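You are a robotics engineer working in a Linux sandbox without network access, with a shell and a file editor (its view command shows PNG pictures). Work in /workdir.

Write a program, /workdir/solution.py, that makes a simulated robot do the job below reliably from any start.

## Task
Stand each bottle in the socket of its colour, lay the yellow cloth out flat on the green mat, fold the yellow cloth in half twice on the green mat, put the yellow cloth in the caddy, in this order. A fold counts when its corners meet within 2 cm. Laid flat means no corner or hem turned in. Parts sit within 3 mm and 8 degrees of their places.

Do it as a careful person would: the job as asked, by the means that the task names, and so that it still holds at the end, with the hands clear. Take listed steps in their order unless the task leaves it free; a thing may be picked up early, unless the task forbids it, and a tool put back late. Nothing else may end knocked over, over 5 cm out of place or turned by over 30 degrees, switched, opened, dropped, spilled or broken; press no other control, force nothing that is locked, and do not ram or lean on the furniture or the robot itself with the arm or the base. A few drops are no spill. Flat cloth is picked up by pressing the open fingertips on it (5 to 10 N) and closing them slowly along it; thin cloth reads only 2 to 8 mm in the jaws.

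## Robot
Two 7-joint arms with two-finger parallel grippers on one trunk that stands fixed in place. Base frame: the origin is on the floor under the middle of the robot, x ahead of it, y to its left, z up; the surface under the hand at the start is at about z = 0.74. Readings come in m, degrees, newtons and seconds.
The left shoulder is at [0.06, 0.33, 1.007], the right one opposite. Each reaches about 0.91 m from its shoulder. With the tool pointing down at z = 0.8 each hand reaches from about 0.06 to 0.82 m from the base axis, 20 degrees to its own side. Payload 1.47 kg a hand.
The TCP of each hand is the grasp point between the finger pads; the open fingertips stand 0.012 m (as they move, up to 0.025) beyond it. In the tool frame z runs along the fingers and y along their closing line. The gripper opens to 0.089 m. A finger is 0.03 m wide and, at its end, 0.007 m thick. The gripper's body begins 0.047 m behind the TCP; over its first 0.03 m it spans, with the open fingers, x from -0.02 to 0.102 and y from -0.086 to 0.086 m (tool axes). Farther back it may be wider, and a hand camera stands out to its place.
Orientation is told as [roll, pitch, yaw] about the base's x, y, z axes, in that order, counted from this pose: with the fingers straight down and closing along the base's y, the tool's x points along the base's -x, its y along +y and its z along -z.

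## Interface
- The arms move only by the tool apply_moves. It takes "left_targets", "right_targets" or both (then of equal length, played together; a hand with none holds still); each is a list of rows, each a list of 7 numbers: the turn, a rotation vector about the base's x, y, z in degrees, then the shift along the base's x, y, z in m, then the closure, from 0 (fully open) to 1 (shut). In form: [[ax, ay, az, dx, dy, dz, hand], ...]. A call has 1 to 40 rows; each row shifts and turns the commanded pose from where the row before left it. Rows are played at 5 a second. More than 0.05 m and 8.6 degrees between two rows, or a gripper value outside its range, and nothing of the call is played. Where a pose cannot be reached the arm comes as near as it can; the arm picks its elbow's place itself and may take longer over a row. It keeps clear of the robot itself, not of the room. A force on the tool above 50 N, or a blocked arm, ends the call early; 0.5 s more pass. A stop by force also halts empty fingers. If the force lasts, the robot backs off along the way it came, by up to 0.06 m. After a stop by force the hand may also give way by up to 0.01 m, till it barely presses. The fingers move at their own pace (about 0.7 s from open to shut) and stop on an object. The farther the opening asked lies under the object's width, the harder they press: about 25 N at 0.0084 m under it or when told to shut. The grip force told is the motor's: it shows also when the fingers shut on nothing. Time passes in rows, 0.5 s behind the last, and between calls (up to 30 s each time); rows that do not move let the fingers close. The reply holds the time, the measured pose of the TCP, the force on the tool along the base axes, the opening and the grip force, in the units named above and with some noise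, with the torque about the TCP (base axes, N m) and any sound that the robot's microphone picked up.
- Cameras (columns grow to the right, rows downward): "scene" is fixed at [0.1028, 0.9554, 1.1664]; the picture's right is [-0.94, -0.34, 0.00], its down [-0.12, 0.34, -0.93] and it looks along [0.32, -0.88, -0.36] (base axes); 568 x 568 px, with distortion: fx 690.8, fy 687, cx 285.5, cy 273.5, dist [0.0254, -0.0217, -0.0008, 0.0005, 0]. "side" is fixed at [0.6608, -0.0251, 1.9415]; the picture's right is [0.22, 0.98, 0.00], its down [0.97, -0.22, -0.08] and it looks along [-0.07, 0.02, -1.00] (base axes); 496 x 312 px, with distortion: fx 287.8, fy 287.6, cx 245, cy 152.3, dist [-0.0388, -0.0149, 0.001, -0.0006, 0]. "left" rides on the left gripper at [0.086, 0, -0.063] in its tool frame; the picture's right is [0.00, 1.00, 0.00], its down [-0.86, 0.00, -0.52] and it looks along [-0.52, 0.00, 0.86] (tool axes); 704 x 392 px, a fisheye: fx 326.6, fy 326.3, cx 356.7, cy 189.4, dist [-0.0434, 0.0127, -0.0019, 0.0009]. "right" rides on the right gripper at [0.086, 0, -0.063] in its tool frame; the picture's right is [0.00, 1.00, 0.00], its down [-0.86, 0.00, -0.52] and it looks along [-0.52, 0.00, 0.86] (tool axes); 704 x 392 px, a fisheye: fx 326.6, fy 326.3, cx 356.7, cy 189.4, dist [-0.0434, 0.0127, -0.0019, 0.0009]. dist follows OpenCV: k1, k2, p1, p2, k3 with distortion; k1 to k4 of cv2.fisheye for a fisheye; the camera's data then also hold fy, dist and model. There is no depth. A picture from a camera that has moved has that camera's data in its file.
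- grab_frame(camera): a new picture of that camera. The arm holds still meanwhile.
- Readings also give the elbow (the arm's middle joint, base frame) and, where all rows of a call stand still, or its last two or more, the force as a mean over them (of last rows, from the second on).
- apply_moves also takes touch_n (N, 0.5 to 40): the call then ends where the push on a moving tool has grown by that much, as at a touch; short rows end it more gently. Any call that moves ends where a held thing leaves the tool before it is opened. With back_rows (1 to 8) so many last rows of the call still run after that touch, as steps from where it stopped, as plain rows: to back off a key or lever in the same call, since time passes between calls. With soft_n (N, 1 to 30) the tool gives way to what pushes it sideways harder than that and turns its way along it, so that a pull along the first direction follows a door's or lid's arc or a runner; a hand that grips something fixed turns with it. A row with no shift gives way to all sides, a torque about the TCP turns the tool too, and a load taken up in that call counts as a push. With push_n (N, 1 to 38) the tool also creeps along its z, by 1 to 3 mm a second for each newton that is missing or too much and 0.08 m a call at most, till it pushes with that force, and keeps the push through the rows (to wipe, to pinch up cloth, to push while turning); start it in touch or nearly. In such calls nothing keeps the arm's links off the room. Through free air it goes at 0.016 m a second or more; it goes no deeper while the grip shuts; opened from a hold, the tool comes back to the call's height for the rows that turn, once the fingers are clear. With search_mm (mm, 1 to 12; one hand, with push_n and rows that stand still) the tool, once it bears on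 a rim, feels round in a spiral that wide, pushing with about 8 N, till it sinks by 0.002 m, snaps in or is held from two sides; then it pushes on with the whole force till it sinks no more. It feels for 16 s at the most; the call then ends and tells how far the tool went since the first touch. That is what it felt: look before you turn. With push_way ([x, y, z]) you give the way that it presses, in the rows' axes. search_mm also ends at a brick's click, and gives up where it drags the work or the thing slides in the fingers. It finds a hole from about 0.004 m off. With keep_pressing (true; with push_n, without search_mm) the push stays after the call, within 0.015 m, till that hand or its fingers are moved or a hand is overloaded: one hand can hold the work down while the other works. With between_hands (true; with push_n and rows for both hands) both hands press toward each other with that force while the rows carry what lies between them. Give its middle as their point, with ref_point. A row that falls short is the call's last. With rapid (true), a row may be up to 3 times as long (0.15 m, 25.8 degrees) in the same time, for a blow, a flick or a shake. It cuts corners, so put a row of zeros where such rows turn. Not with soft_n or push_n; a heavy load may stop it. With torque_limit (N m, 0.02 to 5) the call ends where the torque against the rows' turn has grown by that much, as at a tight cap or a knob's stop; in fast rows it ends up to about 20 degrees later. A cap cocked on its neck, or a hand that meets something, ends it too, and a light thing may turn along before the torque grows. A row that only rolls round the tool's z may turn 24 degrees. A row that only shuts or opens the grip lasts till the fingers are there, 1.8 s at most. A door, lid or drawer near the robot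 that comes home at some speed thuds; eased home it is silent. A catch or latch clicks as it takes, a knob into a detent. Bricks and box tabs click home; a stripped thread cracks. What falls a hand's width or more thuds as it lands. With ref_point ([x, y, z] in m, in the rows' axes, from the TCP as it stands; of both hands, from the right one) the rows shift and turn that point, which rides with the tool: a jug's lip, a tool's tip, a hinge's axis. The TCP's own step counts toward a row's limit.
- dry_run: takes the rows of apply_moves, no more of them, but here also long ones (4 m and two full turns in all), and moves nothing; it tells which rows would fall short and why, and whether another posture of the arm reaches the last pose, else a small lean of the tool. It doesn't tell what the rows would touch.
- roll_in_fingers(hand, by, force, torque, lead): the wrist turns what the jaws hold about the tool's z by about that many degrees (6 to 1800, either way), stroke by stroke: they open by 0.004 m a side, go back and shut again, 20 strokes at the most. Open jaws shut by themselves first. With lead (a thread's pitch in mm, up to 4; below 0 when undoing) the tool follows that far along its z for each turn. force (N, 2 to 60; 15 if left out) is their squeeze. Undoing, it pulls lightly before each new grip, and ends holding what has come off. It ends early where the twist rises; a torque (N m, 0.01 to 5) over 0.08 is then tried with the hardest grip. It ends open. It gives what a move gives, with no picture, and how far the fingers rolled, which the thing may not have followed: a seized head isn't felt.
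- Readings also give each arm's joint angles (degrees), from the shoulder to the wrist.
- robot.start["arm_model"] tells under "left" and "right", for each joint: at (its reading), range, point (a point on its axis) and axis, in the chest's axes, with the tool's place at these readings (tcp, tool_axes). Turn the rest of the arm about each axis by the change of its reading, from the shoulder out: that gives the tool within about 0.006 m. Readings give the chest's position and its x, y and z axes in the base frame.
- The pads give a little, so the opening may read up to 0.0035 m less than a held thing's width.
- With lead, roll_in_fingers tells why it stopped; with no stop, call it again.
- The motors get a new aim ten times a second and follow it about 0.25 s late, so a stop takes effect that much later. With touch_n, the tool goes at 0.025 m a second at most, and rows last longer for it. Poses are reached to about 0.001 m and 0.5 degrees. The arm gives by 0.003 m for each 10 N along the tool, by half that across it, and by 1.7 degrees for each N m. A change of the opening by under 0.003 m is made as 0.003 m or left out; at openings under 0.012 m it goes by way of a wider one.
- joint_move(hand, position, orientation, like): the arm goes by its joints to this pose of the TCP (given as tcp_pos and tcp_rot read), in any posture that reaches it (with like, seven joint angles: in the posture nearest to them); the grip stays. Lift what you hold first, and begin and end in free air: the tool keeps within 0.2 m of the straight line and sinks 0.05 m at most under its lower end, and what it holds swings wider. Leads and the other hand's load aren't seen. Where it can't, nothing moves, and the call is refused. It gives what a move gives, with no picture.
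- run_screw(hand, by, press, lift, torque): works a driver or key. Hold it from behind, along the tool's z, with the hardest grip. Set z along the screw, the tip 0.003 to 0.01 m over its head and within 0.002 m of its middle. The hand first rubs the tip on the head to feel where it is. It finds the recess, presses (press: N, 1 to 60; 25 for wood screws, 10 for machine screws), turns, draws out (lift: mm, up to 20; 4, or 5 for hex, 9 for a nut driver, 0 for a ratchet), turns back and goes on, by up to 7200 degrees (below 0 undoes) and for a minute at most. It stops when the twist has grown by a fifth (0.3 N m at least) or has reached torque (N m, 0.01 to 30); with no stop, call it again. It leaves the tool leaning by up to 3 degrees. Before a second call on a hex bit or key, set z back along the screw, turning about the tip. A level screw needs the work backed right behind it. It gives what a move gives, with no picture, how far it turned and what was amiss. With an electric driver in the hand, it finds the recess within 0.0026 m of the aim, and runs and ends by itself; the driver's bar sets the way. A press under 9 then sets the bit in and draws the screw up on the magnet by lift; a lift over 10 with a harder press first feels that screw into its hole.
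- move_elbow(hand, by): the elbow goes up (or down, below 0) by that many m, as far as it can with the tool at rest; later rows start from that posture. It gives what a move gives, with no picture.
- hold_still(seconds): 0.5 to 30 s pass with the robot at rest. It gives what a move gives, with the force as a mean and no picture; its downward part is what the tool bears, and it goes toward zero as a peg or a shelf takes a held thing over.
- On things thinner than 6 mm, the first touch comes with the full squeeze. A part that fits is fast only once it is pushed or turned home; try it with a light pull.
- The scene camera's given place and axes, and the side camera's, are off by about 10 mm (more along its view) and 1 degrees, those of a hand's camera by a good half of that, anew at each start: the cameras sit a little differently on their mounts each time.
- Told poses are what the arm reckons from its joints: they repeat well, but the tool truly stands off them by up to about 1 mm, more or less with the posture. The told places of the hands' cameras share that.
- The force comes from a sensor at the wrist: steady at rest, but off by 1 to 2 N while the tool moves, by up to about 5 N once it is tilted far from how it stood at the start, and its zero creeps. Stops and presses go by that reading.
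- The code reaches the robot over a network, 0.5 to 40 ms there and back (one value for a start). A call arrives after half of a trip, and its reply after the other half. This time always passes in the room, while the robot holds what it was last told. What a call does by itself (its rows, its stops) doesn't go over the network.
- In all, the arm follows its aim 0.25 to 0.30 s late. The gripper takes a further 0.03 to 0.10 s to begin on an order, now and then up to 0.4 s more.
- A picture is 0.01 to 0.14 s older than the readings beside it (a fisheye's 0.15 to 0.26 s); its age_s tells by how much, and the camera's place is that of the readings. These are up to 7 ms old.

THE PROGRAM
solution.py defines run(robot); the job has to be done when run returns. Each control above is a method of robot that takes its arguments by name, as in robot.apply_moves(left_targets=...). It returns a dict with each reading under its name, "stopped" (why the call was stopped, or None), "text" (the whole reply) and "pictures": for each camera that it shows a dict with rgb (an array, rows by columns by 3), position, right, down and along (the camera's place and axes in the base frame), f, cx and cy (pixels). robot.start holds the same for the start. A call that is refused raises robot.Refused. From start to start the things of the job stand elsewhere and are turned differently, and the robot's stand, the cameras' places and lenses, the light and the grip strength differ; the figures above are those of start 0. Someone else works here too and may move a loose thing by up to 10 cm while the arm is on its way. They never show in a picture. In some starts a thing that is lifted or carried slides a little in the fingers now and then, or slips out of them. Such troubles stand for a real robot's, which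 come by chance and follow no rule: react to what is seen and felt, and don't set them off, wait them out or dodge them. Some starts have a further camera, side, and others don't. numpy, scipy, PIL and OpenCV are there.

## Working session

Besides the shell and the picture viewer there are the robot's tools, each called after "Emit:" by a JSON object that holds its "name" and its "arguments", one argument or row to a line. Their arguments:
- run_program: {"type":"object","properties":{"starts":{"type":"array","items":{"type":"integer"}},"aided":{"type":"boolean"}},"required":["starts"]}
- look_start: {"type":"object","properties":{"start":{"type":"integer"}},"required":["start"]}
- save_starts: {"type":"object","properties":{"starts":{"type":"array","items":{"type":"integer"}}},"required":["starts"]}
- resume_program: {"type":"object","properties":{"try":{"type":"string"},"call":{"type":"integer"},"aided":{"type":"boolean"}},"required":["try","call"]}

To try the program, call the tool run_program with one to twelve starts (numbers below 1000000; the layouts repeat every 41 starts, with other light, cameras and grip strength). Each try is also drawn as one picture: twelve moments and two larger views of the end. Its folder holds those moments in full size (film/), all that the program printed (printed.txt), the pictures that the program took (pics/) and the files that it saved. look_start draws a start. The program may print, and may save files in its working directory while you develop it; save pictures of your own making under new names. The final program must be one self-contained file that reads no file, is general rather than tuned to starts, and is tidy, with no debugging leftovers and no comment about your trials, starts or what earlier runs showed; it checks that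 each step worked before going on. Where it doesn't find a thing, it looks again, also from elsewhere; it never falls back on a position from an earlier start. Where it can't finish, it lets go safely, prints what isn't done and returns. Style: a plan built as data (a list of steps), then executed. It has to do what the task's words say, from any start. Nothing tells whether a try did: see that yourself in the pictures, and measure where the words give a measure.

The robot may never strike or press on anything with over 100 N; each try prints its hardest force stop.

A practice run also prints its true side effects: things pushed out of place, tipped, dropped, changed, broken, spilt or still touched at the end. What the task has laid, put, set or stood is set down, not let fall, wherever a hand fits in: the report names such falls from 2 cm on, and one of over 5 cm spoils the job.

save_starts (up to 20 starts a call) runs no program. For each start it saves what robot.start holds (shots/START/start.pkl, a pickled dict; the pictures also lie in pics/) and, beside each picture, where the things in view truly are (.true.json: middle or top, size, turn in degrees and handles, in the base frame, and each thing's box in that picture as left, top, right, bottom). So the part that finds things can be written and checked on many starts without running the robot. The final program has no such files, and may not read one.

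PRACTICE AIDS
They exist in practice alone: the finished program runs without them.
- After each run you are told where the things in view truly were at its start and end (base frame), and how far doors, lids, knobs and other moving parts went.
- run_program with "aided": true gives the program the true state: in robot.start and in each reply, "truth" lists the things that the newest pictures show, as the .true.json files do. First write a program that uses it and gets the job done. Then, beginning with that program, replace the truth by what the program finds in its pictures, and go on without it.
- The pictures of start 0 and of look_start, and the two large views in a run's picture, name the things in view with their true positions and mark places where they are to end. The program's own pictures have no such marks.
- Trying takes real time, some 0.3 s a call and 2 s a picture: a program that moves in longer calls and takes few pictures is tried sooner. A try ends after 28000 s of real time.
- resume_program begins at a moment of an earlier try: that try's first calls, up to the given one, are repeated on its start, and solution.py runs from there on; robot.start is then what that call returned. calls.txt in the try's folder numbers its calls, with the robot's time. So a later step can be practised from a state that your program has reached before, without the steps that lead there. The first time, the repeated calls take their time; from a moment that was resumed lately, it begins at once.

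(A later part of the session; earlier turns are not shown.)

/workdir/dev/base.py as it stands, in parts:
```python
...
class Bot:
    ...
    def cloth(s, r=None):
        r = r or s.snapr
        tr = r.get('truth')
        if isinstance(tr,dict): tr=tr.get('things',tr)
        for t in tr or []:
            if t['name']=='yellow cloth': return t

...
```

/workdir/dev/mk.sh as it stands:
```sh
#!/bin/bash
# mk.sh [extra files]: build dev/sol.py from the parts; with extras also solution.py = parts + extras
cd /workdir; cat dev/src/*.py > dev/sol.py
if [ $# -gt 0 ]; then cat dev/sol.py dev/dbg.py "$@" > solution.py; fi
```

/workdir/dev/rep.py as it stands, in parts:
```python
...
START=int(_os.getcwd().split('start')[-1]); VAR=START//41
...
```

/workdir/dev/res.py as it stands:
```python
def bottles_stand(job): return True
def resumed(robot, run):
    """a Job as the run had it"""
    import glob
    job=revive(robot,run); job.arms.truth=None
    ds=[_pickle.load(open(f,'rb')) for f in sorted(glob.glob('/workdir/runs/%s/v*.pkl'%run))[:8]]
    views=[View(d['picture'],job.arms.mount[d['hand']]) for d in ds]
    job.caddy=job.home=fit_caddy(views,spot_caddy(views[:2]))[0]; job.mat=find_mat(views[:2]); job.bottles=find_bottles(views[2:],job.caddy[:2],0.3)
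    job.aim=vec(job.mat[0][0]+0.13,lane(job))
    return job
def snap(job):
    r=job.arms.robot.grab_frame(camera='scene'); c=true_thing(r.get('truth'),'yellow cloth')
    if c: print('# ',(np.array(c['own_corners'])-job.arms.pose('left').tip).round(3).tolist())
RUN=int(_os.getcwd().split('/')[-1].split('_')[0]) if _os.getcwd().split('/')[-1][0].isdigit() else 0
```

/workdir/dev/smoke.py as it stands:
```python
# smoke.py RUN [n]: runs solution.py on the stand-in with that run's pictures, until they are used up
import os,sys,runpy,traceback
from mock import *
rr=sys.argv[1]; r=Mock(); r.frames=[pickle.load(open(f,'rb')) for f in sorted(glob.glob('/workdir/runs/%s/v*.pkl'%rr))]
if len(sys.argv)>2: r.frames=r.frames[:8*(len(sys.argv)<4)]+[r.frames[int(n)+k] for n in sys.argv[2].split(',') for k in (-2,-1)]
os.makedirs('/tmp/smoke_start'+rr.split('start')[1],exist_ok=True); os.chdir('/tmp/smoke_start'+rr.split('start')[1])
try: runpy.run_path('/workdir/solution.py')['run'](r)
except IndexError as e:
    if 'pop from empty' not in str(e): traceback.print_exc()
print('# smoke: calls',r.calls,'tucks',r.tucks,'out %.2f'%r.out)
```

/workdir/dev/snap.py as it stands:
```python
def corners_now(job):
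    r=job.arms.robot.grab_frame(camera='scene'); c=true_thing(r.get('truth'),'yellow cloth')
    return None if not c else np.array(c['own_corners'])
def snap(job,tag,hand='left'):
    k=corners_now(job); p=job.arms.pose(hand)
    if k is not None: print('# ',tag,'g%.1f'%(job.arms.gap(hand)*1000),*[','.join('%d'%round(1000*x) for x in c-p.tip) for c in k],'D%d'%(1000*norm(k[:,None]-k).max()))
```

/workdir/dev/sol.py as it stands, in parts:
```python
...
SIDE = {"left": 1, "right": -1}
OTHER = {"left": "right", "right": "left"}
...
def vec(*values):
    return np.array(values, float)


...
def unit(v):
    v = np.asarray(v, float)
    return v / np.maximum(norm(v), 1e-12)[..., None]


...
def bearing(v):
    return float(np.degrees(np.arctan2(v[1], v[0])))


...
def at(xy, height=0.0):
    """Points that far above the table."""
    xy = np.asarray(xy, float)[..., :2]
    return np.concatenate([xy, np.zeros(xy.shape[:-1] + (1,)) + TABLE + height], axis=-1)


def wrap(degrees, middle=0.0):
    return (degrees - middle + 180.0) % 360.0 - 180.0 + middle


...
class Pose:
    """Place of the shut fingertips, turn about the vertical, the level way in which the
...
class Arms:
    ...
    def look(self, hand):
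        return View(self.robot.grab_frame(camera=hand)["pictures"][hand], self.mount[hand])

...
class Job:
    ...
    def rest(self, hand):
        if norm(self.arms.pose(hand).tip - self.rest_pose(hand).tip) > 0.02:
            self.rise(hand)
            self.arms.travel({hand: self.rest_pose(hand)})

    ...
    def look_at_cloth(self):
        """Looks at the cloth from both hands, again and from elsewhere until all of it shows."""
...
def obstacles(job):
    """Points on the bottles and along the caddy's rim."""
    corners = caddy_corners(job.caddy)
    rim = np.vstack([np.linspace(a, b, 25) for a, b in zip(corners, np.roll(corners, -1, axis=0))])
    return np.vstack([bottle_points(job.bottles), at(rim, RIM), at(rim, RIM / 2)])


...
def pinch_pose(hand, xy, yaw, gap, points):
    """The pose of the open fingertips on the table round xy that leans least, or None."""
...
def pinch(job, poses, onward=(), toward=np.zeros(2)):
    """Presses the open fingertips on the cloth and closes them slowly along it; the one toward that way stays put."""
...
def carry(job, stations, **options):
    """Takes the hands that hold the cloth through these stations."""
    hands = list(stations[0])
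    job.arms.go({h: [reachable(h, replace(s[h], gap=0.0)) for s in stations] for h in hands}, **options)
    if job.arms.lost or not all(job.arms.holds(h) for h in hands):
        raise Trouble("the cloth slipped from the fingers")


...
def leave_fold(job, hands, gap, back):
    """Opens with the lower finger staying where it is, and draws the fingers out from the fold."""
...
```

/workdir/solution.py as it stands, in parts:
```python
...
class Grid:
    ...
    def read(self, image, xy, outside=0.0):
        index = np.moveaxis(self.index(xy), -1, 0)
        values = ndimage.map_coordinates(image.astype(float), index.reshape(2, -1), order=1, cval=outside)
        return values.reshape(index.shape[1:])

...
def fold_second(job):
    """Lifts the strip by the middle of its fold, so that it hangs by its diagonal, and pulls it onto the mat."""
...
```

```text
truly, at the start (base frame, m): bike wash bottle middle [0.401, -0.023, 0.803], turned -105.0 degrees; wet lube bottle middle [0.386, 0.054, 0.799], turned -92.0 degrees; chain cleaner bottle middle [0.39, 0.129, 0.798], turned -79.0 degrees; dry lube bottle middle [0.491, 0.14, 0.799], turned -65.0 degrees; frame polish bottle middle [0.491, 0.067, 0.794], turned -65.0 degrees; tyre sealant bottle middle [0.506, -0.012, 0.801], turned -65.0 degrees; yellow cloth middle [0.545, 0.326, 0.759], its own corners [[0.568, 0.193, 0.742], [0.573, 0.329, 0.741], [0.435, 0.42, 0.741], [0.656, 0.359, 0.741]], 32% lying open; green mat top [0.61, 0.125, 0.74], turned -90.0 degrees; caddy top [0.451, 0.058, 0.744], turned -85.0 degrees; care caddy middle [0.489, 0.027, 0.755], turned -85.0 degrees; folded red jersey middle [0.505, -0.375, 0.771], turned -89.0 degrees; folded red jersey middle [0.515, -0.371, 0.75], turned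 -91.0 degrees
truly, at the end (base frame, m): bike wash bottle middle [0.587, 0.051, 0.803], turned -110.0 degrees; wet lube bottle middle [0.591, -0.025, 0.799], turned -94.0 degrees; chain cleaner bottle middle [0.595, -0.103, 0.798], turned -80.0 degrees; dry lube bottle middle [0.601, -0.187, 0.799], turned -67.0 degrees; frame polish bottle middle [0.506, -0.192, 0.794], turned -67.0 degrees; tyre sealant bottle middle [0.405, -0.197, 0.801], turned -67.0 degrees; yellow cloth middle [0.629, 0.303, 0.745], its own corners [[0.553, 0.15, 0.741], [0.561, 0.434, 0.741], [0.553, 0.433, 0.746], [0.613, 0.136, 0.745]], 52% lying open; green mat top [0.61, 0.125, 0.74], turned -90.0 degrees; caddy top [0.447, -0.042, 0.744], turned -87.0 degrees; new bearing middle [0.638, 0.613, 0.762], turned -90.0 degrees; care caddy middle [0.484, -0.074, 0.755], turned -87.0 degrees; scrap tin middle [0.725, 0.575, 0.754], turned -90.0 degrees
# look 24 stand_bottle A0.32 |0.32 z 2 1 1 1 t242
# look 28 make_room A0.32 |0.32 z 1 1 1 1 t277
# look 30 spread(2,0) A0.52 |0.51 z 5 1 10 1 t324
# look 32 spread(2?,1) A0.83 |0.80 z 13 13 1 8 t365
# look 34 spread(3?,0) A0.90 box 277 280 305 313 f12 |0.87 z 2 1 1 3 t401
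# look 36 spread(0,1) A1.01 box 304 310 316 319 f21 |0.98 z 1 1 1 3 d 290 295 421 430 t441
# look 38 draw_back A1.04 box 312 314 316 320 f12 |1.00 z 1 1 1 3 d 300 306 434 435 t457
# look 40 fold_first A0.53 box 156 159 317 319 f8 |0.53 z 10 12 15 12 d 2 5 t492
# look 42 fold_second A0.27 box 157 158 164 168 f10 |0.27 z 1 21 19 2 d 24 xy 16 t538
# look 46 put_caddy_back A0.28 box 158 158 165 169 f10 |0.27 z 1 21 19 2 d 24 xy 16 t567
# look 50 stow A0.30 box 165 168 173 176 f21 |0.28 z 5 25 21 13 d 57 xy 56 t612
# TROUBLE even_out the hands can't get at the cloth t614
# look 52 even_out A0.30 box 166 166 172 177 f21 |0.28 z 5 25 21 13 d 57 xy 56 t617
# TROUBLE even_out the hands can't get at the cloth t619
# look 54 even_out A0.30 box 166 167 172 177 f21 |0.28 z 5 25 21 13 d 57 xy 56 t621
# look 58 make_room A0.31 |0.28 z 5 24 21 13 t653
# TROUBLE shake_out the fingers missed the cloth t666
# TROUBLE unfold the fingers missed the cloth t666
# TROUBLE flatten the fingers missed the cloth t666
# look 60 shake_out A0.30 |0.29 z 5 25 16 13 t675
# TROUBLE flatten the fingers missed the cloth t695
# look 62 spread(1?,3?) A0.29 |0.28 z 5 25 22 12 t708
# look 64 spread(1?,3?) A0.34 |0.33 z 1 1 5 20 t749
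# look 66 spread(1?,3?) A0.54 |0.52 z 1 1 6 5 t805
Not done: lay the cloth out flat
Not done: fold the cloth in half
Not done: fold the cloth in half again
Not done: even out the layers
Not done: put the caddy back in its place
Not done: put the cloth in the caddy
# real 1634

start 124: the program ran to its end; ended at 841 s after 406 calls; force stops 0; side effects: club jersey was pushed out of place; picture: runs/064_start124/film.png
truly, at the start (base frame, m): bike wash bottle middle [0.368, -0.117, 0.803], turned -110.0 degrees; wet lube bottle middle [0.36, -0.039, 0.799], turned -97.0 degrees; chain cleaner bottle middle [0.37, 0.035, 0.798], turned -84.0 degrees; dry lube bottle middle [0.472, 0.037, 0.799], turned -70.0 degrees; frame polish bottle middle [0.465, -0.035, 0.794], turned -70.0 degrees; tyre sealant bottle middle [0.474, -0.115, 0.801], turned -70.0 degrees; yellow cloth middle [0.503, 0.298, 0.76], its own corners [[0.525, 0.154, 0.741], [0.514, 0.299, 0.741], [0.388, 0.4, 0.741], [0.598, 0.312, 0.741]], 30% lying open; green mat top [0.56, 0.125, 0.74], turned -90.0 degrees; caddy top [0.425, -0.041, 0.744], turned -90.0 degrees; folded red jersey middle [0.455, -0.375, 0.771], turned -89.0 degrees; care caddy middle [0.46, -0.075, 0.755], turned -90.0 degrees; folded red jersey middle [0.465, -0.371, 0.75], turned -91.0 degrees; red junior jersey middle [0.773, 0.349, 0.772], its own corners (two of the hem, then the upper outer ends) [[0.694, 0.345, 0.741], [0.766, 0.353, 0.741], [0.822, 0.251, 0.741], [0.718, 0.426, 0.741]], the middle of its top edge [0.857, 0.327, 0.745], 21% lying open
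truly, at the end (base frame, m): bike wash bottle middle [0.569, 0.043, 0.803], turned -110.0 degrees; wet lube bottle middle [0.57, -0.033, 0.799], turned -103.0 degrees; chain cleaner bottle middle [0.57, -0.11, 0.798], turned -85.0 degrees; dry lube bottle middle [0.569, -0.194, 0.799], turned -70.0 degrees; frame polish bottle middle [0.475, -0.195, 0.794], turned -69.0 degrees; tyre sealant bottle middle [0.375, -0.195, 0.801], turned -68.0 degrees; yellow cloth middle [0.606, 0.299, 0.751], its own corners [[0.477, 0.188, 0.741], [0.607, 0.379, 0.742], [0.609, 0.483, 0.748], [0.559, 0.223, 0.741]], 35% lying open; green mat top [0.56, 0.125, 0.74], turned -90.0 degrees; caddy top [0.425, -0.041, 0.744], turned -90.0 degrees; new bearing middle [0.588, 0.613, 0.762], turned -90.0 degrees; red junior jersey middle [0.322, 0.573, 0.729], its own corners (two of the hem, then the upper outer ends) [[0.328, 0.548, 0.742], [0.236, 0.646, 0.643], [0.25, 0.575, 0.577], [0.36, 0.543, 0.743]], the middle of its top edge [0.268, 0.571, 0.702], 26% lying open; care caddy middle [0.46, -0.075, 0.755], turned -90.0 degrees; scrap tin middle [0.675, 0.575, 0.754], turned -90.0 degrees
# TROUBLE stand_bottle the red bottle slid in the fingers t75
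# TROUBLE stand_bottle the green bottle slid in the fingers t247
# look 28 stand_bottle A0.29 |0.30 z 1 1 1 1 t288
# look 30 spread(2,3) A1.01 box 305 311 311 316 f10 |0.96 z 3 1 1 1 d 298 301 424 439 t334
# look 32 draw_back A1.03 box 309 314 314 317 f7 |0.99 z 3 1 1 1 d 308 308 433 444 t349
# look 34 fold_first A0.53 box 157 158 318 322 f6 |0.51 z 6 8 9 1 d 4 9 t389
# look 36 fold_second A0.30 box 155 165 175 201 f34 |0.31 z 4 2 1 1 d 69 xy 69 t435
# look 38 even_out A0.28 box 158 161 164 170 f20 |0.28 z 11 2 1 3 d 34 xy 33 t473
# TROUBLE even_out the fingers missed the cloth t489
# look 40 even_out A0.27 box 158 158 166 169 f19 |0.28 z 11 2 1 4 d 35 xy 34 t497
# look 42 shake_out A0.42 |0.42 z 1 2 1 32 t524
# look 44 spread(0,2) A0.43 |0.39 z -8 21 13 1 t577
# TROUBLE flatten the cloth slipped from the fingers t604
# look 46 spread(0,2) A0.33 |0.31 z 1 15 15 2 t625
# look 48 spread(2?,0?) A0.51 |0.50 z 3 13 5 1 t685
# look 50 spread(2,3) A0.38 |0.37 z 8 21 12 16 t736
# look 52 spread(1?,3?) A0.47 |0.46 z 1 7 9 1 t787
# look 54 spread(2,3?) A0.37 |0.35 z 1 2 8 1 t841
Not done: lay the cloth out flat
Not done: fold the cloth in half
Not done: fold the cloth in half again
Not done: even out the layers
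Not done: put the caddy back in its place
Not done: put the cloth in the caddy
# real 1800

start 125: the program ran to its end; ended at 659 s after 320 calls; force stops 0; side effects: none; picture: runs/064_start125/film.png
truly, at the start (base frame, m): bike wash bottle middle [0.368, -0.117, 0.803], turned -110.0 degrees; wet lube bottle middle [0.36, -0.039, 0.799], turned -97.0 degrees; chain cleaner bottle middle [0.37, 0.035, 0.798], turned -84.0 degrees; dry lube bottle middle [0.472, 0.037, 0.799], turned -70.0 degrees; frame polish bottle middle [0.465, -0.035, 0.794], turned -70.0 degrees; tyre sealant bottle middle [0.474, -0.115, 0.801], turned -70.0 degrees; yellow cloth middle [0.505, 0.372, 0.762], its own corners [[0.549, 0.255, 0.742], [0.553, 0.376, 0.746], [0.393, 0.468, 0.741], [0.58, 0.37, 0.749]], 27% lying open; green mat top [0.56, 0.125, 0.74], turned -90.0 degrees; caddy top [0.425, -0.041, 0.744], turned -90.0 degrees; folded red jersey middle [0.455, -0.375, 0.771], turned -89.0 degrees; folded red jersey middle [0.465, -0.37, 0.75], turned -91.0 degrees; care caddy middle [0.46, -0.075, 0.755], turned -90.0 degrees
truly, at the end (base frame, m): bike wash bottle middle [0.569, 0.044, 0.803], turned -109.0 degrees; wet lube bottle middle [0.57, -0.032, 0.799], turned -97.0 degrees; chain cleaner bottle middle [0.57, -0.11, 0.798], turned -89.0 degrees; dry lube bottle middle [0.57, -0.194, 0.799], turned -70.0 degrees; frame polish bottle middle [0.475, -0.195, 0.794], turned -70.0 degrees; tyre sealant bottle middle [0.374, -0.195, 0.801], turned -70.0 degrees; yellow cloth middle [0.604, 0.334, 0.747], its own corners [[0.534, 0.325, 0.746], [0.564, 0.316, 0.743], [0.505, 0.421, 0.747], [0.532, 0.442, 0.741]], 31% lying open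; green mat top [0.56, 0.125, 0.74], turned -90.0 degrees; caddy top [0.425, -0.041, 0.744], turned -90.0 degrees; new bearing middle [0.588, 0.613, 0.762], turned -90.0 degrees; care caddy middle [0.46, -0.075, 0.755], turned -90.0 degrees; scrap tin middle [0.675, 0.575, 0.754], turned -90.0 degrees
# look 24 stand_bottle A0.29 |0.27 z 2 6 1 9 t240
# TROUBLE flatten the fingers missed the cloth t263
# look 26 spread(2,0) A0.32 |0.33 z 2 16 1 1 t277
# look 28 spread(2,0?) A0.46 |0.46 z 4 1 1 1 t320
# look 30 spread(2,1) A0.98 box 300 301 310 313 f10 |0.95 z 4 13 14 5 d 291 294 405 439 t359
# look 32 draw_back A1.01 box 306 308 308 317 f11 |0.97 z 1 15 12 5 d 292 302 411 443 t375
# look 34 iron A1.01 box 308 309 311 316 f5 |0.98 z 1 14 12 5 d 301 306 428 442 t396
# look 36 flatten A1.02 box 307 309 312 316 f5 |0.98 z 1 14 12 5 d 301 306 428 442 t398
# look 38 spread(2,1) A1.02 box 309 309 312 314 f8 |0.98 z 1 16 6 5 d 303 305 424 443 t443
# look 40 fold_first A0.52 box 158 158 313 319 f7 |0.50 z 7 1 1 8 d 9 11 t486
# look 42 fold_second A0.27 box 157 158 162 183 f24 |0.28 z 5 1 2 1 d 45 xy 45 t528
# look 44 even_out A0.27 box 159 160 165 168 f20 |0.28 z 9 2 4 1 d 35 xy 35 t564
# TROUBLE even_out the fingers missed some of the layers t584
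# look 46 even_out A0.27 box 157 160 167 170 f20 |0.28 z 10 2 4 1 d 36 xy 35 t591
# TROUBLE shake_out the cloth slipped from the fingers t610
# TROUBLE unfold the cloth slipped from the fingers t610
# TROUBLE flatten the cloth slipped from the fingers t610
# look 48 shake_out A0.27 |0.27 z 7 1 5 1 t617
# look 50 spread(0?,2?) A0.32 |0.31 z 6 3 7 1 t659
Not done: lay the cloth out flat
Not done: fold the cloth in half
Not done: fold the cloth in half again
Not done: even out the layers
Not done: put the caddy back in its place
Not done: put the cloth in the caddy
# real 1311

start 126: the program ran to its end; ended at 732 s after 395 calls; force stops 0; side effects: none; picture: runs/064_start126/film.png
truly, at the start (base frame, m): bike wash bottle middle [0.318, -0.117, 0.803], turned -110.0 degrees; wet lube bottle middle [0.31, -0.039, 0.799], turned -97.0 degrees; chain cleaner bottle middle [0.32, 0.035, 0.798], turned -84.0 degrees; dry lube bottle middle [0.422, 0.037, 0.799], turned -70.0 degrees; frame polish bottle middle [0.415, -0.035, 0.794], turned -70.0 degrees; tyre sealant bottle middle [0.424, -0.115, 0.801], turned -70.0 degrees; yellow cloth middle [0.466, 0.319, 0.761], its own corners [[0.502, 0.196, 0.743], [0.498, 0.315, 0.741], [0.348, 0.428, 0.741], [0.551, 0.316, 0.746]], 30% lying open; green mat top [0.51, 0.125, 0.74], turned -90.0 degrees; caddy top [0.375, -0.041, 0.744], turned -90.0 degrees; folded red jersey middle [0.405, -0.375, 0.771], turned -89.0 degrees; folded red jersey middle [0.415, -0.371, 0.75], turned -91.0 degrees; care caddy middle [0.41, -0.075, 0.755], turned -90.0 degrees
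truly, at the end (base frame, m): bike wash bottle middle [0.52, 0.043, 0.803], turned -110.0 degrees; wet lube bottle middle [0.521, -0.032, 0.799], turned -97.0 degrees; chain cleaner bottle middle [0.521, -0.11, 0.798], turned -83.0 degrees; dry lube bottle middle [0.52, -0.194, 0.799], turned -70.0 degrees; frame polish bottle middle [0.424, -0.196, 0.794], turned -70.0 degrees; tyre sealant bottle middle [0.324, -0.195, 0.801], turned -70.0 degrees; yellow cloth middle [0.42, 0.329, 0.741], its own corners [[0.261, 0.482, 0.741], [0.564, 0.468, 0.745], [0.577, 0.176, 0.741], [0.266, 0.175, 0.741]], 98% lying open; green mat top [0.51, 0.125, 0.74], turned -90.0 degrees; caddy top [0.375, -0.041, 0.744], turned -90.0 degrees; new bearing middle [0.538, 0.613, 0.762], turned -90.0 degrees; scrap tin middle [0.625, 0.575, 0.754], turned -90.0 degrees; care caddy middle [0.41, -0.075, 0.755], turned -90.0 degrees; short black stem middle [0.73, 0.623, 0.778], turned 0.0 degrees
# look 24 stand_bottle A0.30 |0.30 z 3 1 1 6 t245
# look 26 spread(2,3) A1.00 box 304 307 313 315 f12 |0.96 z 3 1 17 1 d 296 297 416 436 t291
# look 28 draw_back A1.02 box 311 311 314 315 f12 |0.98 z 3 1 12 1 d 299 308 427 440 t310
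# look 30 iron A1.03 box 312 312 313 315 f4 |1.00 z 3 1 1 1 d 311 315 437 452 t342
# look 32 fold_first A0.53 box 157 159 315 321 f3 |0.51 z 7 4 5 3 d 6 9 t376
# look 34 fold_second A0.27 box 153 156 162 171 f15 |0.27 z 17 5 1 12 d 28 xy 25 t416
# look 36 even_out A0.27 box 156 159 161 173 f16 |0.28 z 14 4 1 12 d 29 xy 28 t450
# TROUBLE even_out the fingers missed some of the layers t466
# look 38 even_out A0.27 box 155 157 164 175 f17 |0.28 z 13 4 1 11 d 29 xy 28 t471
# TROUBLE shake_out the cloth slipped from the fingers t488
# TROUBLE unfold the cloth slipped from the fingers t488
# TROUBLE flatten the cloth slipped from the fingers t488
# look 40 shake_out A0.27 |0.27 z 8 2 1 8 t495
# look 42 spread(1?,3?) A0.29 |0.29 z 18 2 1 16 t531
# look 44 spread(0?,3?) A0.40 |0.39 z 1 1 8 2 t587
# look 46 spread(1,3?) A0.42 |0.41 z 3 14 9 7 t642
# look 48 spread(1?,2) A1.01 box 306 310 315 316 f19 |0.98 z 1 5 1 1 d 291 297 411 436 t703
# look 50 draw_back A1.02 box 312 313 314 317 f20 |0.98 z 1 5 1 1 d 292 303 418 440 t731
Not done: lay the cloth out flat
Not done: fold the cloth in half
Not done: fold the cloth in half again
Not done: even out the layers
Not done: put the caddy back in its place
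Not done: put the cloth in the caddy
# real 1498

start 127: the program ran to its end; ended at 746 s after 387 calls; force stops 0; side effects: none; picture: runs/064_start127/film.png
truly, at the start (base frame, m): bike wash bottle middle [0.368, -0.117, 0.803], turned -110.0 degrees; wet lube bottle middle [0.36, -0.039, 0.799], turned -97.0 degrees; chain cleaner bottle middle [0.37, 0.035, 0.798], turned -84.0 degrees; dry lube bottle middle [0.472, 0.037, 0.799], turned -70.0 degrees; frame polish bottle middle [0.465, -0.035, 0.794], turned -70.0 degrees; tyre sealant bottle middle [0.474, -0.115, 0.801], turned -70.0 degrees; yellow cloth middle [0.498, 0.275, 0.758], its own corners [[0.536, 0.159, 0.741], [0.479, 0.264, 0.741], [0.367, 0.349, 0.741], [0.602, 0.299, 0.741]], 32% lying open; green mat top [0.56, 0.125, 0.74], turned -90.0 degrees; caddy top [0.425, -0.041, 0.744], turned -90.0 degrees; folded red jersey middle [0.455, -0.375, 0.771], turned -89.0 degrees; care caddy middle [0.46, -0.075, 0.755], turned -90.0 degrees; folded red jersey middle [0.465, -0.37, 0.75], turned -91.0 degrees
truly, at the end (base frame, m): bike wash bottle middle [0.57, 0.044, 0.803], turned -110.0 degrees; wet lube bottle middle [0.57, -0.034, 0.799], turned -96.0 degrees; chain cleaner bottle middle [0.571, -0.11, 0.798], turned -84.0 degrees; dry lube bottle middle [0.57, -0.195, 0.799], turned -70.0 degrees; frame polish bottle middle [0.475, -0.195, 0.794], turned -70.0 degrees; tyre sealant bottle middle [0.374, -0.194, 0.801], turned -70.0 degrees; yellow cloth middle [0.471, 0.323, 0.742], its own corners [[0.621, 0.162, 0.758], [0.321, 0.184, 0.75], [0.319, 0.481, 0.741], [0.622, 0.46, 0.741]], 99% lying open; green mat top [0.56, 0.125, 0.74], turned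 -90.0 degrees; caddy top [0.425, -0.041, 0.744], turned -90.0 degrees; new bearing middle [0.588, 0.613, 0.762], turned -90.0 degrees; scrap tin middle [0.675, 0.575, 0.754], turned -90.0 degrees; care caddy middle [0.46, -0.075, 0.755], turned -90.0 degrees; short black stem middle [0.78, 0.623, 0.778], turned 0.0 degrees
# look 24 stand_bottle A0.32 |0.32 z 1 1 1 1 t243
# look 26 spread(2,3) A1.00 box 306 311 311 315 f26 |0.97 z 2 6 1 1 d 281 287 389 441 t287
# look 28 draw_back A1.02 box 309 311 315 317 f15 |0.98 z 2 6 1 1 d 298 305 417 446 t302
# look 30 iron A1.04 box 313 314 314 315 f6 |0.99 z 2 6 1 1 d 307 310 434 445 t323
# look 32 fold_first A0.53 box 157 159 314 319 f7 |0.52 z 11 8 4 8 d 7 8 t367
# look 34 fold_second A0.27 box 153 160 164 167 f13 |0.27 z 15 1 2 12 d 24 xy 20 t409
# look 38 stow A0.25 box 152 153 154 191 f35 |0.24 z 5 5 5 17 d 102 xy 101 t454
# TROUBLE even_out the hands can't get at the cloth t456
# look 40 even_out A0.25 box 152 153 161 181 f42 |0.24 z 5 5 5 17 d 102 xy 101 t458
# look 42 even_out A0.24 box 113 149 152 232 f25 |0.25 z 5 1 1 8 d 113 xy 113 t496
# TROUBLE shake_out the fingers missed the cloth t510
# TROUBLE unfold the fingers missed the cloth t510
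# TROUBLE flatten the fingers missed the cloth t510
# look 44 shake_out A0.24 |0.25 z 4 1 1 8 t517
# look 46 spread(1?,3?) A0.39 |0.38 z 3 1 2 15 t568
# look 48 spread(1,2) A0.69 |0.66 z 1 19 35 1 t617
# look 50 spread(2?,3) A0.96 box 274 308 310 327 f19 |0.93 z 10 11 1 1 d 260 289 393 415 t666
# look 52 spread(3,0) A1.01 box 308 310 313 316 f21 |0.98 z 19 10 1 1 d 295 295 400 435 t717
# look 54 draw_back A1.03 box 314 314 314 314 f21 |0.99 z 18 10 1 1 d 297 298 408 440 t746
Not done: lay the cloth out flat
Not done: fold the cloth in half
Not done: fold the cloth in half again
Not done: even out the layers
Not done: put the caddy back in its place
Not done: put the cloth in the caddy
# real 1494

start 128: the program ran to its end; ended at 834 s after 416 calls; force stops 0; side effects: none; picture: runs/064_start128/film.png
truly, at the start (base frame, m): bike wash bottle middle [0.347, -0.031, 0.803], turned -106.0 degrees; wet lube bottle middle [0.334, 0.046, 0.799], turned -94.0 degrees; chain cleaner bottle middle [0.34, 0.121, 0.798], turned -81.0 degrees; dry lube bottle middle [0.442, 0.129, 0.799], turned -67.0 degrees; frame polish bottle middle [0.439, 0.056, 0.794], turned -67.0 degrees; tyre sealant bottle middle [0.452, -0.023, 0.801], turned -67.0 degrees; yellow cloth middle [0.495, 0.326, 0.759], its own corners [[0.512, 0.18, 0.741], [0.523, 0.329, 0.741], [0.385, 0.42, 0.741], [0.606, 0.359, 0.741]], 32% lying open; green mat top [0.56, 0.125, 0.74], turned -90.0 degrees; caddy top [0.399, 0.048, 0.744], turned -87.0 degrees; folded red jersey middle [0.455, -0.375, 0.771], turned -89.0 degrees; folded red jersey middle [0.465, -0.371, 0.75], turned -91.0 degrees; care caddy middle [0.436, 0.016, 0.755], turned -87.0 degrees
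truly, at the end (base frame, m): bike wash bottle middle [0.538, 0.049, 0.803], turned -107.0 degrees; wet lube bottle middle [0.541, -0.026, 0.799], turned -94.0 degrees; chain cleaner bottle middle [0.545, -0.104, 0.798], turned -80.0 degrees; dry lube bottle middle [0.55, -0.187, 0.799], turned -67.0 degrees; frame polish bottle middle [0.455, -0.192, 0.794], turned -67.0 degrees; tyre sealant bottle middle [0.355, -0.198, 0.801], turned -68.0 degrees; yellow cloth middle [0.518, 0.316, 0.753], its own corners [[0.359, 0.359, 0.741], [0.624, 0.296, 0.759], [0.535, 0.375, 0.759], [0.59, 0.37, 0.749]], 30% lying open; green mat top [0.56, 0.125, 0.74], turned -90.0 degrees; caddy top [0.398, -0.042, 0.744], turned -87.0 degrees; new bearing middle [0.588, 0.613, 0.762], turned -90.0 degrees; care caddy middle [0.434, -0.074, 0.755], turned -87.0 degrees; scrap tin middle [0.675, 0.575, 0.754], turned -90.0 degrees
# look 24 stand_bottle A0.32 |0.32 z 1 1 1 1 t241
# look 28 make_room A0.32 |0.32 z 1 1 1 1 t275
# look 30 spread(3,2?) A1.02 box 311 312 313 314 f18 |0.98 z 1 3 3 25 d 295 299 412 446 t321
# look 32 draw_back A1.04 box 312 314 315 317 f14 |1.00 z 1 3 3 21 d 304 306 423 450 t337
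# look 34 iron A1.04 box 314 315 316 317 f4 |1.00 z 1 3 3 16 d 312 313 435 450 t359
# look 36 fold_first A0.53 box 158 159 315 321 f4 |0.53 z 2 5 1 1 d 5 8 t389
# look 38 fold_second A0.27 box 145 151 165 190 f27 |0.27 z 2 3 1 14 d 55 xy 54 t435
# look 40 even_out A0.30 box 120 172 258 281 f142 |0.30 z 2 4 1 3 d 137 xy 137 t474
# TROUBLE shake_out the fingers missed the cloth t487
# TROUBLE unfold the fingers missed the cloth t487
# TROUBLE flatten the fingers missed the cloth t487
# look 42 shake_out A0.30 |0.31 z 3 5 1 3 t494
# look 44 spread(0?,2?) A0.72 |0.70 z 12 13 1 1 t534
# look 46 spread(3,2) A1.02 box 310 311 313 313 f13 |0.98 z 1 5 10 15 d 292 297 416 436 t590
# look 48 draw_back A1.04 box 312 313 314 319 f14 |0.99 z 1 5 10 16 d 297 303 421 439 t615
# look 50 iron A1.04 box 311 314 315 320 f6 |1.00 z 1 5 8 14 d 310 312 434 449 t647
# look 52 fold_first A0.53 box 158 158 314 320 f4 |0.51 z 3 7 1 1 d 4 11 t692
# look 54 fold_second A0.27 box 153 155 169 171 f18 |0.28 z 2 10 1 8 d 29 xy 29 t728
# look 56 even_out A0.29 box 154 154 173 193 f28 |0.29 z 2 10 1 11 d 50 xy 50 t764
# look 58 even_out A0.30 box 166 173 191 194 f43 |0.30 z 2 9 1 10 d 106 xy 106 t802
# look 60 shake_out A0.29 |0.30 z 1 19 19 9 t834
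Not done: lay the cloth out flat
Not done: fold the cloth in half
Not done: fold the cloth in half again
Not done: even out the layers
Not done: put the caddy back in its place
Not done: put the cloth in the caddy
# real 1659

start 129: the program ran to its end; ended at 161 s after 94 calls; force stops 0; side effects: none; picture: runs/064_start129/film.png
truly, at the start (base frame, m): bike wash bottle middle [0.368, -0.117, 0.803], turned -110.0 degrees; wet lube bottle middle [0.36, -0.039, 0.799], turned -97.0 degrees; chain cleaner bottle middle [0.37, 0.035, 0.798], turned -84.0 degrees; dry lube bottle middle [0.472, 0.037, 0.799], turned -70.0 degrees; frame polish bottle middle [0.465, -0.035, 0.794], turned -70.0 degrees; tyre sealant bottle middle [0.474, -0.115, 0.801], turned -70.0 degrees; yellow cloth middle [0.531, 0.331, 0.758], its own corners [[0.533, 0.182, 0.741], [0.571, 0.325, 0.743], [0.43, 0.447, 0.741], [0.621, 0.321, 0.741]], 31% lying open; green mat top [0.56, 0.125, 0.74], turned -90.0 degrees; caddy top [0.425, -0.041, 0.744], turned -90.0 degrees; folded red jersey middle [0.455, -0.375, 0.771], turned -89.0 degrees; folded red jersey middle [0.465, -0.37, 0.75], turned -91.0 degrees; care caddy middle [0.46, -0.075, 0.755], turned -90.0 degrees
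truly, at the end (base frame, m): bike wash bottle middle [0.368, -0.117, 0.803], turned -110.0 degrees; wet lube bottle middle [0.36, -0.039, 0.799], turned -97.0 degrees; chain cleaner bottle middle [0.37, 0.035, 0.798], turned -84.0 degrees; dry lube bottle middle [0.472, 0.037, 0.799], turned -70.0 degrees; frame polish bottle middle [0.465, -0.035, 0.794], turned -70.0 degrees; tyre sealant bottle middle [0.474, -0.115, 0.801], turned -70.0 degrees; yellow cloth middle [0.531, 0.331, 0.758], its own corners [[0.533, 0.182, 0.741], [0.571, 0.325, 0.743], [0.43, 0.447, 0.741], [0.621, 0.321, 0.741]], 31% lying open; green mat top [0.56, 0.125, 0.74], turned -90.0 degrees; caddy top [0.425, -0.041, 0.744], turned -90.0 degrees; care caddy middle [0.46, -0.075, 0.755], turned -90.0 degrees; folded red jersey middle [0.455, -0.375, 0.771], turned -89.0 degrees; folded red jersey middle [0.465, -0.37, 0.75], turned -91.0 degrees
# TROUBLE survey a bottle is not to be seen ['red', 'purple', 'white', 'blue', 'orange']
# TROUBLE survey a bottle is not to be seen ['purple', 'white', 'blue', 'orange', 'green']
# TROUBLE survey stopped in row 3 (right hand): the arm was blocked (forearm on something outside); the commanded pose is now the measured one []
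# TROUBLE survey a bottle is not to be seen ['purple', 'white', 'blue', 'orange', 'green']
Not done: stand each bottle in its socket
Not done: make room for the cloth
Not done: lay the cloth out flat
Not done: fold the cloth in half
Not done: fold the cloth in half again
Not done: even out the layers
Not done: put the caddy back in its place
Not done: put the cloth in the caddy
# real 227

start 130: the program ran to its end; ended at 647 s after 310 calls; force stops 0; side effects: none; picture: runs/064_start130/film.png
truly, at the start (base frame, m): bike wash bottle middle [0.368, -0.117, 0.803], turned -110.0 degrees; wet lube bottle middle [0.36, -0.039, 0.799], turned -97.0 degrees; chain cleaner bottle middle [0.37, 0.035, 0.798], turned -84.0 degrees; dry lube bottle middle [0.472, 0.037, 0.799], turned -70.0 degrees; frame polish bottle middle [0.465, -0.035, 0.794], turned -70.0 degrees; tyre sealant bottle middle [0.474, -0.115, 0.801], turned -70.0 degrees; yellow cloth middle [0.501, 0.369, 0.76], its own corners [[0.541, 0.246, 0.744], [0.507, 0.369, 0.741], [0.39, 0.493, 0.741], [0.585, 0.36, 0.741]], 29% lying open; green mat top [0.56, 0.125, 0.74], turned -90.0 degrees; caddy top [0.425, -0.041, 0.744], turned -90.0 degrees; care caddy middle [0.46, -0.075, 0.755], turned -90.0 degrees; folded red jersey middle [0.455, -0.375, 0.771], turned -89.0 degrees; folded red jersey middle [0.465, -0.37, 0.75], turned -91.0 degrees
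truly, at the end (base frame, m): bike wash bottle middle [0.569, 0.043, 0.803], turned -110.0 degrees; wet lube bottle middle [0.57, -0.032, 0.799], turned -97.0 degrees; chain cleaner bottle middle [0.57, -0.11, 0.798], turned -83.0 degrees; dry lube bottle middle [0.57, -0.194, 0.799], turned -70.0 degrees; frame polish bottle middle [0.475, -0.195, 0.794], turned -70.0 degrees; tyre sealant bottle middle [0.376, -0.194, 0.801], turned -69.0 degrees; yellow cloth middle [0.504, 0.288, 0.743], its own corners [[0.343, 0.433, 0.741], [0.374, 0.129, 0.745], [0.652, 0.159, 0.745], [0.636, 0.432, 0.752]], 90% lying open; green mat top [0.56, 0.125, 0.74], turned -90.0 degrees; caddy top [0.425, -0.041, 0.744], turned -90.0 degrees; new bearing middle [0.588, 0.613, 0.762], turned -90.0 degrees; care caddy middle [0.46, -0.075, 0.755], turned -90.0 degrees; scrap tin middle [0.675, 0.575, 0.754], turned -90.0 degrees
# look 24 stand_bottle A0.29 |0.29 z 4 1 1 1 t254
# look 26 spread(2,0) A0.51 |0.50 z 1 1 11 1 t305
# look 28 spread(2,1) A0.90 box 279 281 307 309 f19 |0.87 z 1 17 9 10 t347
# look 30 spread(3?,0) A0.90 box 276 281 306 312 f15 |0.87 z 18 1 1 1 t386
# look 32 spread(3?,2?) A0.87 |0.84 z 1 12 17 6 t426
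# look 34 spread(2?,1) A0.86 |0.83 z 1 7 6 7 t467
# look 36 shake_out A0.33 |0.32 z 3 9 1 21 t503
# look 38 spread(3?,1?) A0.50 |0.48 z 1 5 5 14 t547
# look 40 spread(0,1?) A0.76 |0.73 z 28 19 12 2 t604
# look 42 spread(3,2?) A0.94 box 274 283 326 326 f22 |0.90 z 1 5 5 12 t646
Not done: lay the cloth out flat
Not done: fold the cloth in half
Not done: fold the cloth in half again
Not done: even out the layers
Not done: put the caddy back in its place
Not done: put the cloth in the caddy
# real 1305

start 131: the program ran to its end; ended at 616 s after 288 calls; force stops 0; side effects: none; picture: runs/064_start131/film.png
truly, at the start (base frame, m): bike wash bottle middle [0.695, 0.085, 0.803], turned 70.0 degrees; wet lube bottle middle [0.703, 0.007, 0.799], turned 82.0 degrees; chain cleaner bottle middle [0.692, -0.067, 0.798], turned 95.0 degrees; dry lube bottle middle [0.59, -0.068, 0.799], turned 109.0 degrees; frame polish bottle middle [0.598, 0.004, 0.794], turned 109.0 degrees; tyre sealant bottle middle [0.589, 0.084, 0.801], turned 109.0 degrees; yellow cloth middle [0.545, 0.326, 0.759], its own corners [[0.574, 0.204, 0.741], [0.572, 0.33, 0.741], [0.437, 0.42, 0.741], [0.65, 0.355, 0.741]], 31% lying open; green mat top [0.61, 0.125, 0.74], turned -90.0 degrees; caddy top [0.638, 0.01, 0.744], turned 89.0 degrees; folded red jersey middle [0.505, -0.374, 0.771], turned -89.0 degrees; folded red jersey middle [0.515, -0.37, 0.75], turned -91.0 degrees; care caddy middle [0.603, 0.044, 0.755], turned 89.0 degrees
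truly, at the end (base frame, m): bike wash bottle middle [0.491, -0.179, 0.803], turned 70.0 degrees; wet lube bottle middle [0.491, -0.104, 0.799], turned 82.0 degrees; chain cleaner bottle middle [0.491, -0.026, 0.798], turned 95.0 degrees; dry lube bottle middle [0.493, 0.058, 0.799], turned 110.0 degrees; frame polish bottle middle [0.586, 0.058, 0.794], turned 111.0 degrees; tyre sealant bottle middle [0.687, 0.058, 0.801], turned 109.0 degrees; yellow cloth middle [0.626, 0.305, 0.749], its own corners [[0.69, 0.441, 0.786], [0.549, 0.29, 0.755], [0.686, 0.126, 0.741], [0.491, 0.332, 0.741]], 42% lying open; green mat top [0.61, 0.125, 0.74], turned -90.0 degrees; caddy top [0.636, -0.096, 0.744], turned 90.0 degrees; new bearing middle [0.638, 0.613, 0.762], turned -90.0 degrees; care caddy middle [0.601, -0.062, 0.755], turned 90.0 degrees; scrap tin middle [0.725, 0.575, 0.754], turned -90.0 degrees
# look 24 stand_bottle A0.31 |0.31 z 1 1 1 1 t238
# look 28 make_room A0.31 |0.31 z 1 1 1 1 t264
# look 30 spread(2?,0) A0.55 |0.54 z 13 1 13 1 t310
# look 32 spread(2?,1) A0.76 |0.74 z 1 16 1 3 t351
# look 34 spread(3?,0) A0.86 |0.83 z 14 1 1 1 t389
# look 36 spread(2?,1) A0.91 box 277 286 305 314 f21 |0.87 z 1 18 3 8 t426
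# look 38 spread(3?,0) A0.90 |0.86 z 17 1 1 3 t464
# look 40 spread(2?,1) A0.90 box 276 286 306 315 f22 |0.87 z 1 19 3 5 t504
# look 42 spread(3?,0) A0.91 box 275 284 310 312 f15 |0.88 z 22 1 3 5 t540
# look 44 shake_out A0.26 |0.25 z 46 53 1 1 t575
# look 46 spread(0?,2?) A0.43 |0.42 z 46 15 1 1 t615
Not done: lay the cloth out flat
Not done: fold the cloth in half
Not done: fold the cloth in half again
Not done: even out the layers
Not done: put the caddy back in its place
Not done: put the cloth in the caddy
# real 1233
```

```bash
cd /workdir; ls -t dev/*.py | head -50 | xargs -n1 basename | tr '\n' ' '; echo; for r in runs/0{39,4[0-9],5[0-4]}_*; do s=$(grep -h -i "fold" $r/printed.txt | grep -v "Not done" | grep -o "fold[a-z_0-9]* .* d [0-9 xy]*" | sed 's/A0.*box//; s/|.* z/ z/' | tail -1); echo "$(basename $r) $s"; done | awk 'NF>1' | cut -c1-90 | head -60
```

```text
smoke2.py sol.py mock.py rep.py lim.py v7.py v6.py snap.py v5.py scn.py v4.py s1.py v3.py v2.py smoke.py res.py v1.py b7.py u9.py dbg.py c5.py u7.py u8.py u2.py c4.py c3.py c2.py c1.py u6.py b9.py b8.py b6.py u5.py off.py b5.py u4.py u3.py b4.py b3.py b2.py b1.py a9.py a8.py a7.py a6.py a5.py a4.py kin.py u1.py a3.py 
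044_start1 fold_second  146 147 156 156 f8  z 1 1 1 1 d 55 xy 55 
044_start101 fold_second  151 156 161 165 f7  z 6 1 1 1 d 71 xy 71 
044_start19 fold_second  154 155 157 161 f12  z 4 1 1 6 d 26 xy 26 
044_start3 fold_second  148 153 154 166 f8  z 3 1 4 14 d 49 xy 49 
044_start44 fold_second  147 155 157 167 f8  z 1 3 17 4 d 64 xy 63 
044_start85 fold_second  154 160 161 161 f10  z 5 1 2 5 d 20 xy 20 
045_start101 fold_second  153 161 161 162 f7  z 11 1 1 9 d 23 xy 21 
045_start42 fold_second  154 163 163 170 f9  z 20 1 2 16 d 24 xy 19 
045_start44 fold_second  152 161 163 168 f9  z 13 1 1 9 d 23 xy 20 
045_start50 fold_second  144 159 177 202 f34  z 6 1 1 1 d 203 xy 203 
045_start60 fold_second  156 158 165 171 f8  z 16 1 1 11 d 20 xy 14 
045_start83 fold_second  148 157 176 188 f19  z 4 1 1 4 d 40 xy 40 
045_start85 fold_second  154 159 164 164 f12  z 11 10 1 29 d 32 xy 18 
045_start9 fold_second  157 159 161 167 f9  z 10 12 10 1 d 22 xy 22 
045_start91 fold_second  156 162 163 168 f6  z 9 9 6 1 d 18 xy 16 
046_start83 fold_second  149 156 160 167 f13  z 4 1 1 4 d 53 xy 53 
047_start83 fold_second  146 176 195 225 f66  z 5 2 1 16 d 96 xy 96 
048_start83 fold_second  148 153 177 183 f24  z 7 1 1 1 d 41 xy 40 
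049_start44 fold_second  150 154 180 186 f24  z 8 2 1 4 d 49 xy 49 
050_start83 fold_second  151 160 169 175 f16  z 10 2 1 8 d 29 xy 27 
051_start83 fold_second  155 161 166 169 f15  z 12 2 1 9 d 21 xy 18 
052_start83 fold_second  146 158 164 184 f13  z 11 3 19 21 d 38 xy 34 
053_start83 fold_second  152 153 162 167 f12  z 12 1 1 7 d 15 xy 10 
054_start44 fold_second  154 165 172 180 f19  z 8 1 1 16 d 60 xy 58 
```

```bash
cd /workdir; python3 - <<'E'
import re,glob
for r in ['044_start3','045_start42','046_start83']:
    s=open('runs/%s/solution.py'%r).read()
    m=list(re.finditer(r'^def fold_second.*?(?=^def |^\w|\Z)',s,re.S|re.M))
    print('=====',r); print(m[-1].group(0)[:1500])
E
for r in runs/0[0-3]*; do n=$(grep -c -i "fold" $r/printed.txt 2>/dev/null); [ "$n" != "0" ] && echo -n "$(basename $r) "; done; echo; grep -l "fold" dev/[a-z][0-9].py | tr '\n' ' '
```

```text
===== 044_start3
def fold_second(job):
    """Lifts the strip by its middle and pulls its halves onto the mat together."""
    right, left = midline(job.cloth)
    job.rest("right")
    pose = pinch_pose("left", (left + right) / 2, bearing(left - right) + 90, 0.055, obstacles(job))
    pinch(job, {"left": pose})
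    carry(job, [{"left": pose.shifted(LAY[0][1] * UP)}], step=0.02)
    start = vec(job.mat[0][0] + 0.125, job.mat[1][1] - 0.04 - LAY[-1][0])
    job.aim = start + (0, 0.15)
    carry(job, [{"left": Pose(at(start + (0, y), height), 180.0, vec(0, -lean))} for y, height, lean in LAY], step=0.02)
    leave_fold(job, ["left"], 0.03, vec(0, 0.035, 0))



===== 045_start42
def fold_second(job):
    """Lifts the strip by its middle, turns it and pulls its halves onto the mat together."""
    right, left = midline(job.cloth)
    job.rest("right")
    pose = pinch_pose("left", (left + right) / 2, bearing(left - right) + 90, 0.055, obstacles(job))
    pinch(job, {"left": pose})
    carry(job, [{"left": pose.shifted(LAY[0][1] * UP)}], step=0.02)
    near, y = job.mat[0][0], job.mat[1][1] - 0.13
    job.aim = vec(near + 0.12, y)
    carry(job, [{"left": Pose(at((near + x, y), height), 90.0, vec(-lean, 0))} for x, height, lean in LAY], step=0.02)
    leave_fold(job, ["left"], 0.03, vec(0.035, 0, 0))



===== 046_start83
def fold_second(job):
    """Lifts the strip by its middle, turns it and pulls its halves onto the mat together."""
    right, left = midline(job.cloth)
    job.rest("right")
    pose = pinch_pose("left", (left + right) / 2, bearing(left - right) + 90, 0.055, obstacles(job))
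    pinch(job, {"left": pose})
    carry(job, [{"left": pose.shifted(LAY[0][1] * UP)}], step=0.02)
    near, y = job.mat[0][0], job.mat[1][1] - 0.13
    job.aim = vec(near + 0.12, y)
    carry(job, [{"left": Pose(at((near + x, y), height), 90.0, vec(-lean, 0))} for x, height, lean in LAY], step=0.02)
    leave_fold(job, ["left"], 0.03, vec(0.035, 0, 0))



004_start1 037_start1 037_start19 037_start2 037_start34 037_start9 
dev/b7.py dev/c3.py dev/s1.py dev/u6.py dev/u9.py dev/v1.py dev/v2.py dev/v3.py dev/v4.py dev/v5.py dev/v6.py dev/v7.py 
```

```bash
cd /workdir/dev; cat > w1.py <<'E'
def shovel(job,way,gap,beyond,hand='left',fixed=1):
    box, outline = job.cloth.box(), job.cloth.outline
    k = np.argmax(box @ way); out = unit(box[k] - box[k - 2]); corner = box[k] + out * ((outline - box[k]) @ out).max()
    job.rest(OTHER[hand])
    pose = pinch_pose(hand, corner + (beyond-gap/2) * out, wrap(bearing(out) + 90, 180*SIDE[hand]), gap, obstacles(job))
    pinch(job, {hand: pose}, toward=-out*fixed); snap(job,'shut')
    return pose,corner,out
def run(robot):
    job=resumed(robot,'045_start%d'%START); job.look_at_cloth(); LAST[0]='stow'; arms=job.arms
    for gap,beyond in ((0.056,0.01),(0.044,0.01)):
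        pose,corner,out=shovel(job,vec(-1,0),gap,beyond)
        def st(*ss): carry(job,[{'left':Pose(at(corner-back*out,h),pose.yaw,-lean*out)} for back,h,lean in ss],step=0.02)
        st((0.05,0.05,0)); snap(job,'lifted'); arms.look('left')
        st((0.15,0.20,0),(0.25,0.23,0)); snap(job,'hang')
        st((0.25,0.20,0),(0.21,0.17,5),(0.11,0.075,20),(0.03,0.02,25)); snap(job,'laid')
        leave_fold(job,['left'],0.03,0.03); job.look_at_cloth()
E
./mk.sh dev/rep.py dev/res.py dev/snap.py dev/w1.py; python3 smoke.py 055_start115 35,36 x 2>&1 | tail -3; ls /workdir/runs/045_start83/v0{0,1}*.pkl | wc -l
```

```text
    return ufunc.reduce(obj, axis, dtype, out, **passkwargs)
           ~~~~~~~~~~~~^^^^^^^^^^^^^^^^^^^^^^^^^^^^^^^^^^^^^
ValueError: zero-size array to reduction operation maximum which has no identity
19
```

```bash
cd /workdir/dev; python3 smoke.py 045_start83 20,20,20 x 2>&1 | tail -2
```

```text
# look 5 stow A0.29 box 146 153 175 235 f37 |0.30 z 1 1 5 1 d 219 xy 219 t0
# smoke: calls 27 tucks 1 out 0.44
```

Emit:
{"name": "resume_program", "arguments": {
  "try": "runs/057_start83",
  "call": 103,
  "aided": true
}}

```text
start 83: the program ran to its end; ended at 274 s after 50 calls; force stops 0; side effects: none; picture: runs/065_start83/film.png
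truly, at the start (base frame, m): bike wash bottle middle [0.368, -0.117, 0.803], turned -110.0 degrees; wet lube bottle middle [0.36, -0.039, 0.799], turned -97.0 degrees; chain cleaner bottle middle [0.37, 0.035, 0.798], turned -84.0 degrees; dry lube bottle middle [0.472, 0.037, 0.799], turned -70.0 degrees; frame polish bottle middle [0.465, -0.035, 0.794], turned -70.0 degrees; tyre sealant bottle middle [0.474, -0.115, 0.801], turned -70.0 degrees; yellow cloth middle [0.503, 0.299, 0.76], its own corners [[0.525, 0.154, 0.741], [0.514, 0.3, 0.741], [0.388, 0.401, 0.741], [0.598, 0.312, 0.741]], 30% lying open; green mat top [0.56, 0.125, 0.74], turned -90.0 degrees; caddy top [0.425, -0.041, 0.744], turned -90.0 degrees; folded red jersey middle [0.455, -0.375, 0.771], turned -89.0 degrees; care caddy middle [0.46, -0.075, 0.755], turned -90.0 degrees; folded red jersey middle [0.465, -0.37, 0.75], turned -91.0 degrees
truly, at the end (base frame, m): bike wash bottle middle [0.368, -0.117, 0.803], turned -110.0 degrees; wet lube bottle middle [0.36, -0.039, 0.799], turned -97.0 degrees; chain cleaner bottle middle [0.37, 0.035, 0.798], turned -84.0 degrees; dry lube bottle middle [0.472, 0.037, 0.799], turned -70.0 degrees; frame polish bottle middle [0.465, -0.035, 0.794], turned -70.0 degrees; tyre sealant bottle middle [0.474, -0.115, 0.801], turned -70.0 degrees; yellow cloth middle [0.48, 0.319, 0.75], its own corners [[0.371, 0.404, 0.761], [0.556, 0.403, 0.743], [0.468, 0.4, 0.741], [0.377, 0.384, 0.743]], 31% lying open; green mat top [0.56, 0.125, 0.74], turned -90.0 degrees; caddy top [0.425, -0.041, 0.744], turned -90.0 degrees; new bearing middle [0.588, 0.613, 0.762], turned -90.0 degrees; scrap tin middle [0.675, 0.575, 0.754], turned -90.0 degrees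; care caddy middle [0.46, -0.075, 0.755], turned -90.0 degrees
# look 2 start A0.28 |0.28 z 12 1 1 5 t205
#  shut g7.5 6,16,18 -31,-6,0 -5,-12,0 -4,-1,4 D46
#  lifted g7.5 7,17,18 -36,-1,-43 -4,-11,0 -3,-1,4 D76
#  hang g7.5 7,17,18 -96,46,-227 -4,-11,0 -3,-1,4 D267
#  laid g7.5 1,18,18 52,79,-17 -5,-11,-1 -4,0,3 D107
# look 5 stow A0.26 box 128 175 183 185 f38 |0.26 z 20 3 1 1 d 118 xy 118 t239
#  shut g2.0 -8,-12,28 28,56,0 -43,-39,-2 -28,-19,10 D118
#  lifted g2.0 -9,-12,28 13,67,-44 -58,-29,-46 -29,-22,13 D119
#  hang g2.0 -8,-12,28 -28,125,-228 -92,115,-228 -25,-11,8 D297
#  laid g2.0 -17,-6,24 157,4,-18 69,1,-20 -14,-10,-3 D179
# look 8 stow A0.31 box 95 186 190 265 f22 |0.31 z 21 3 1 3 d 186 xy 185 t274
```

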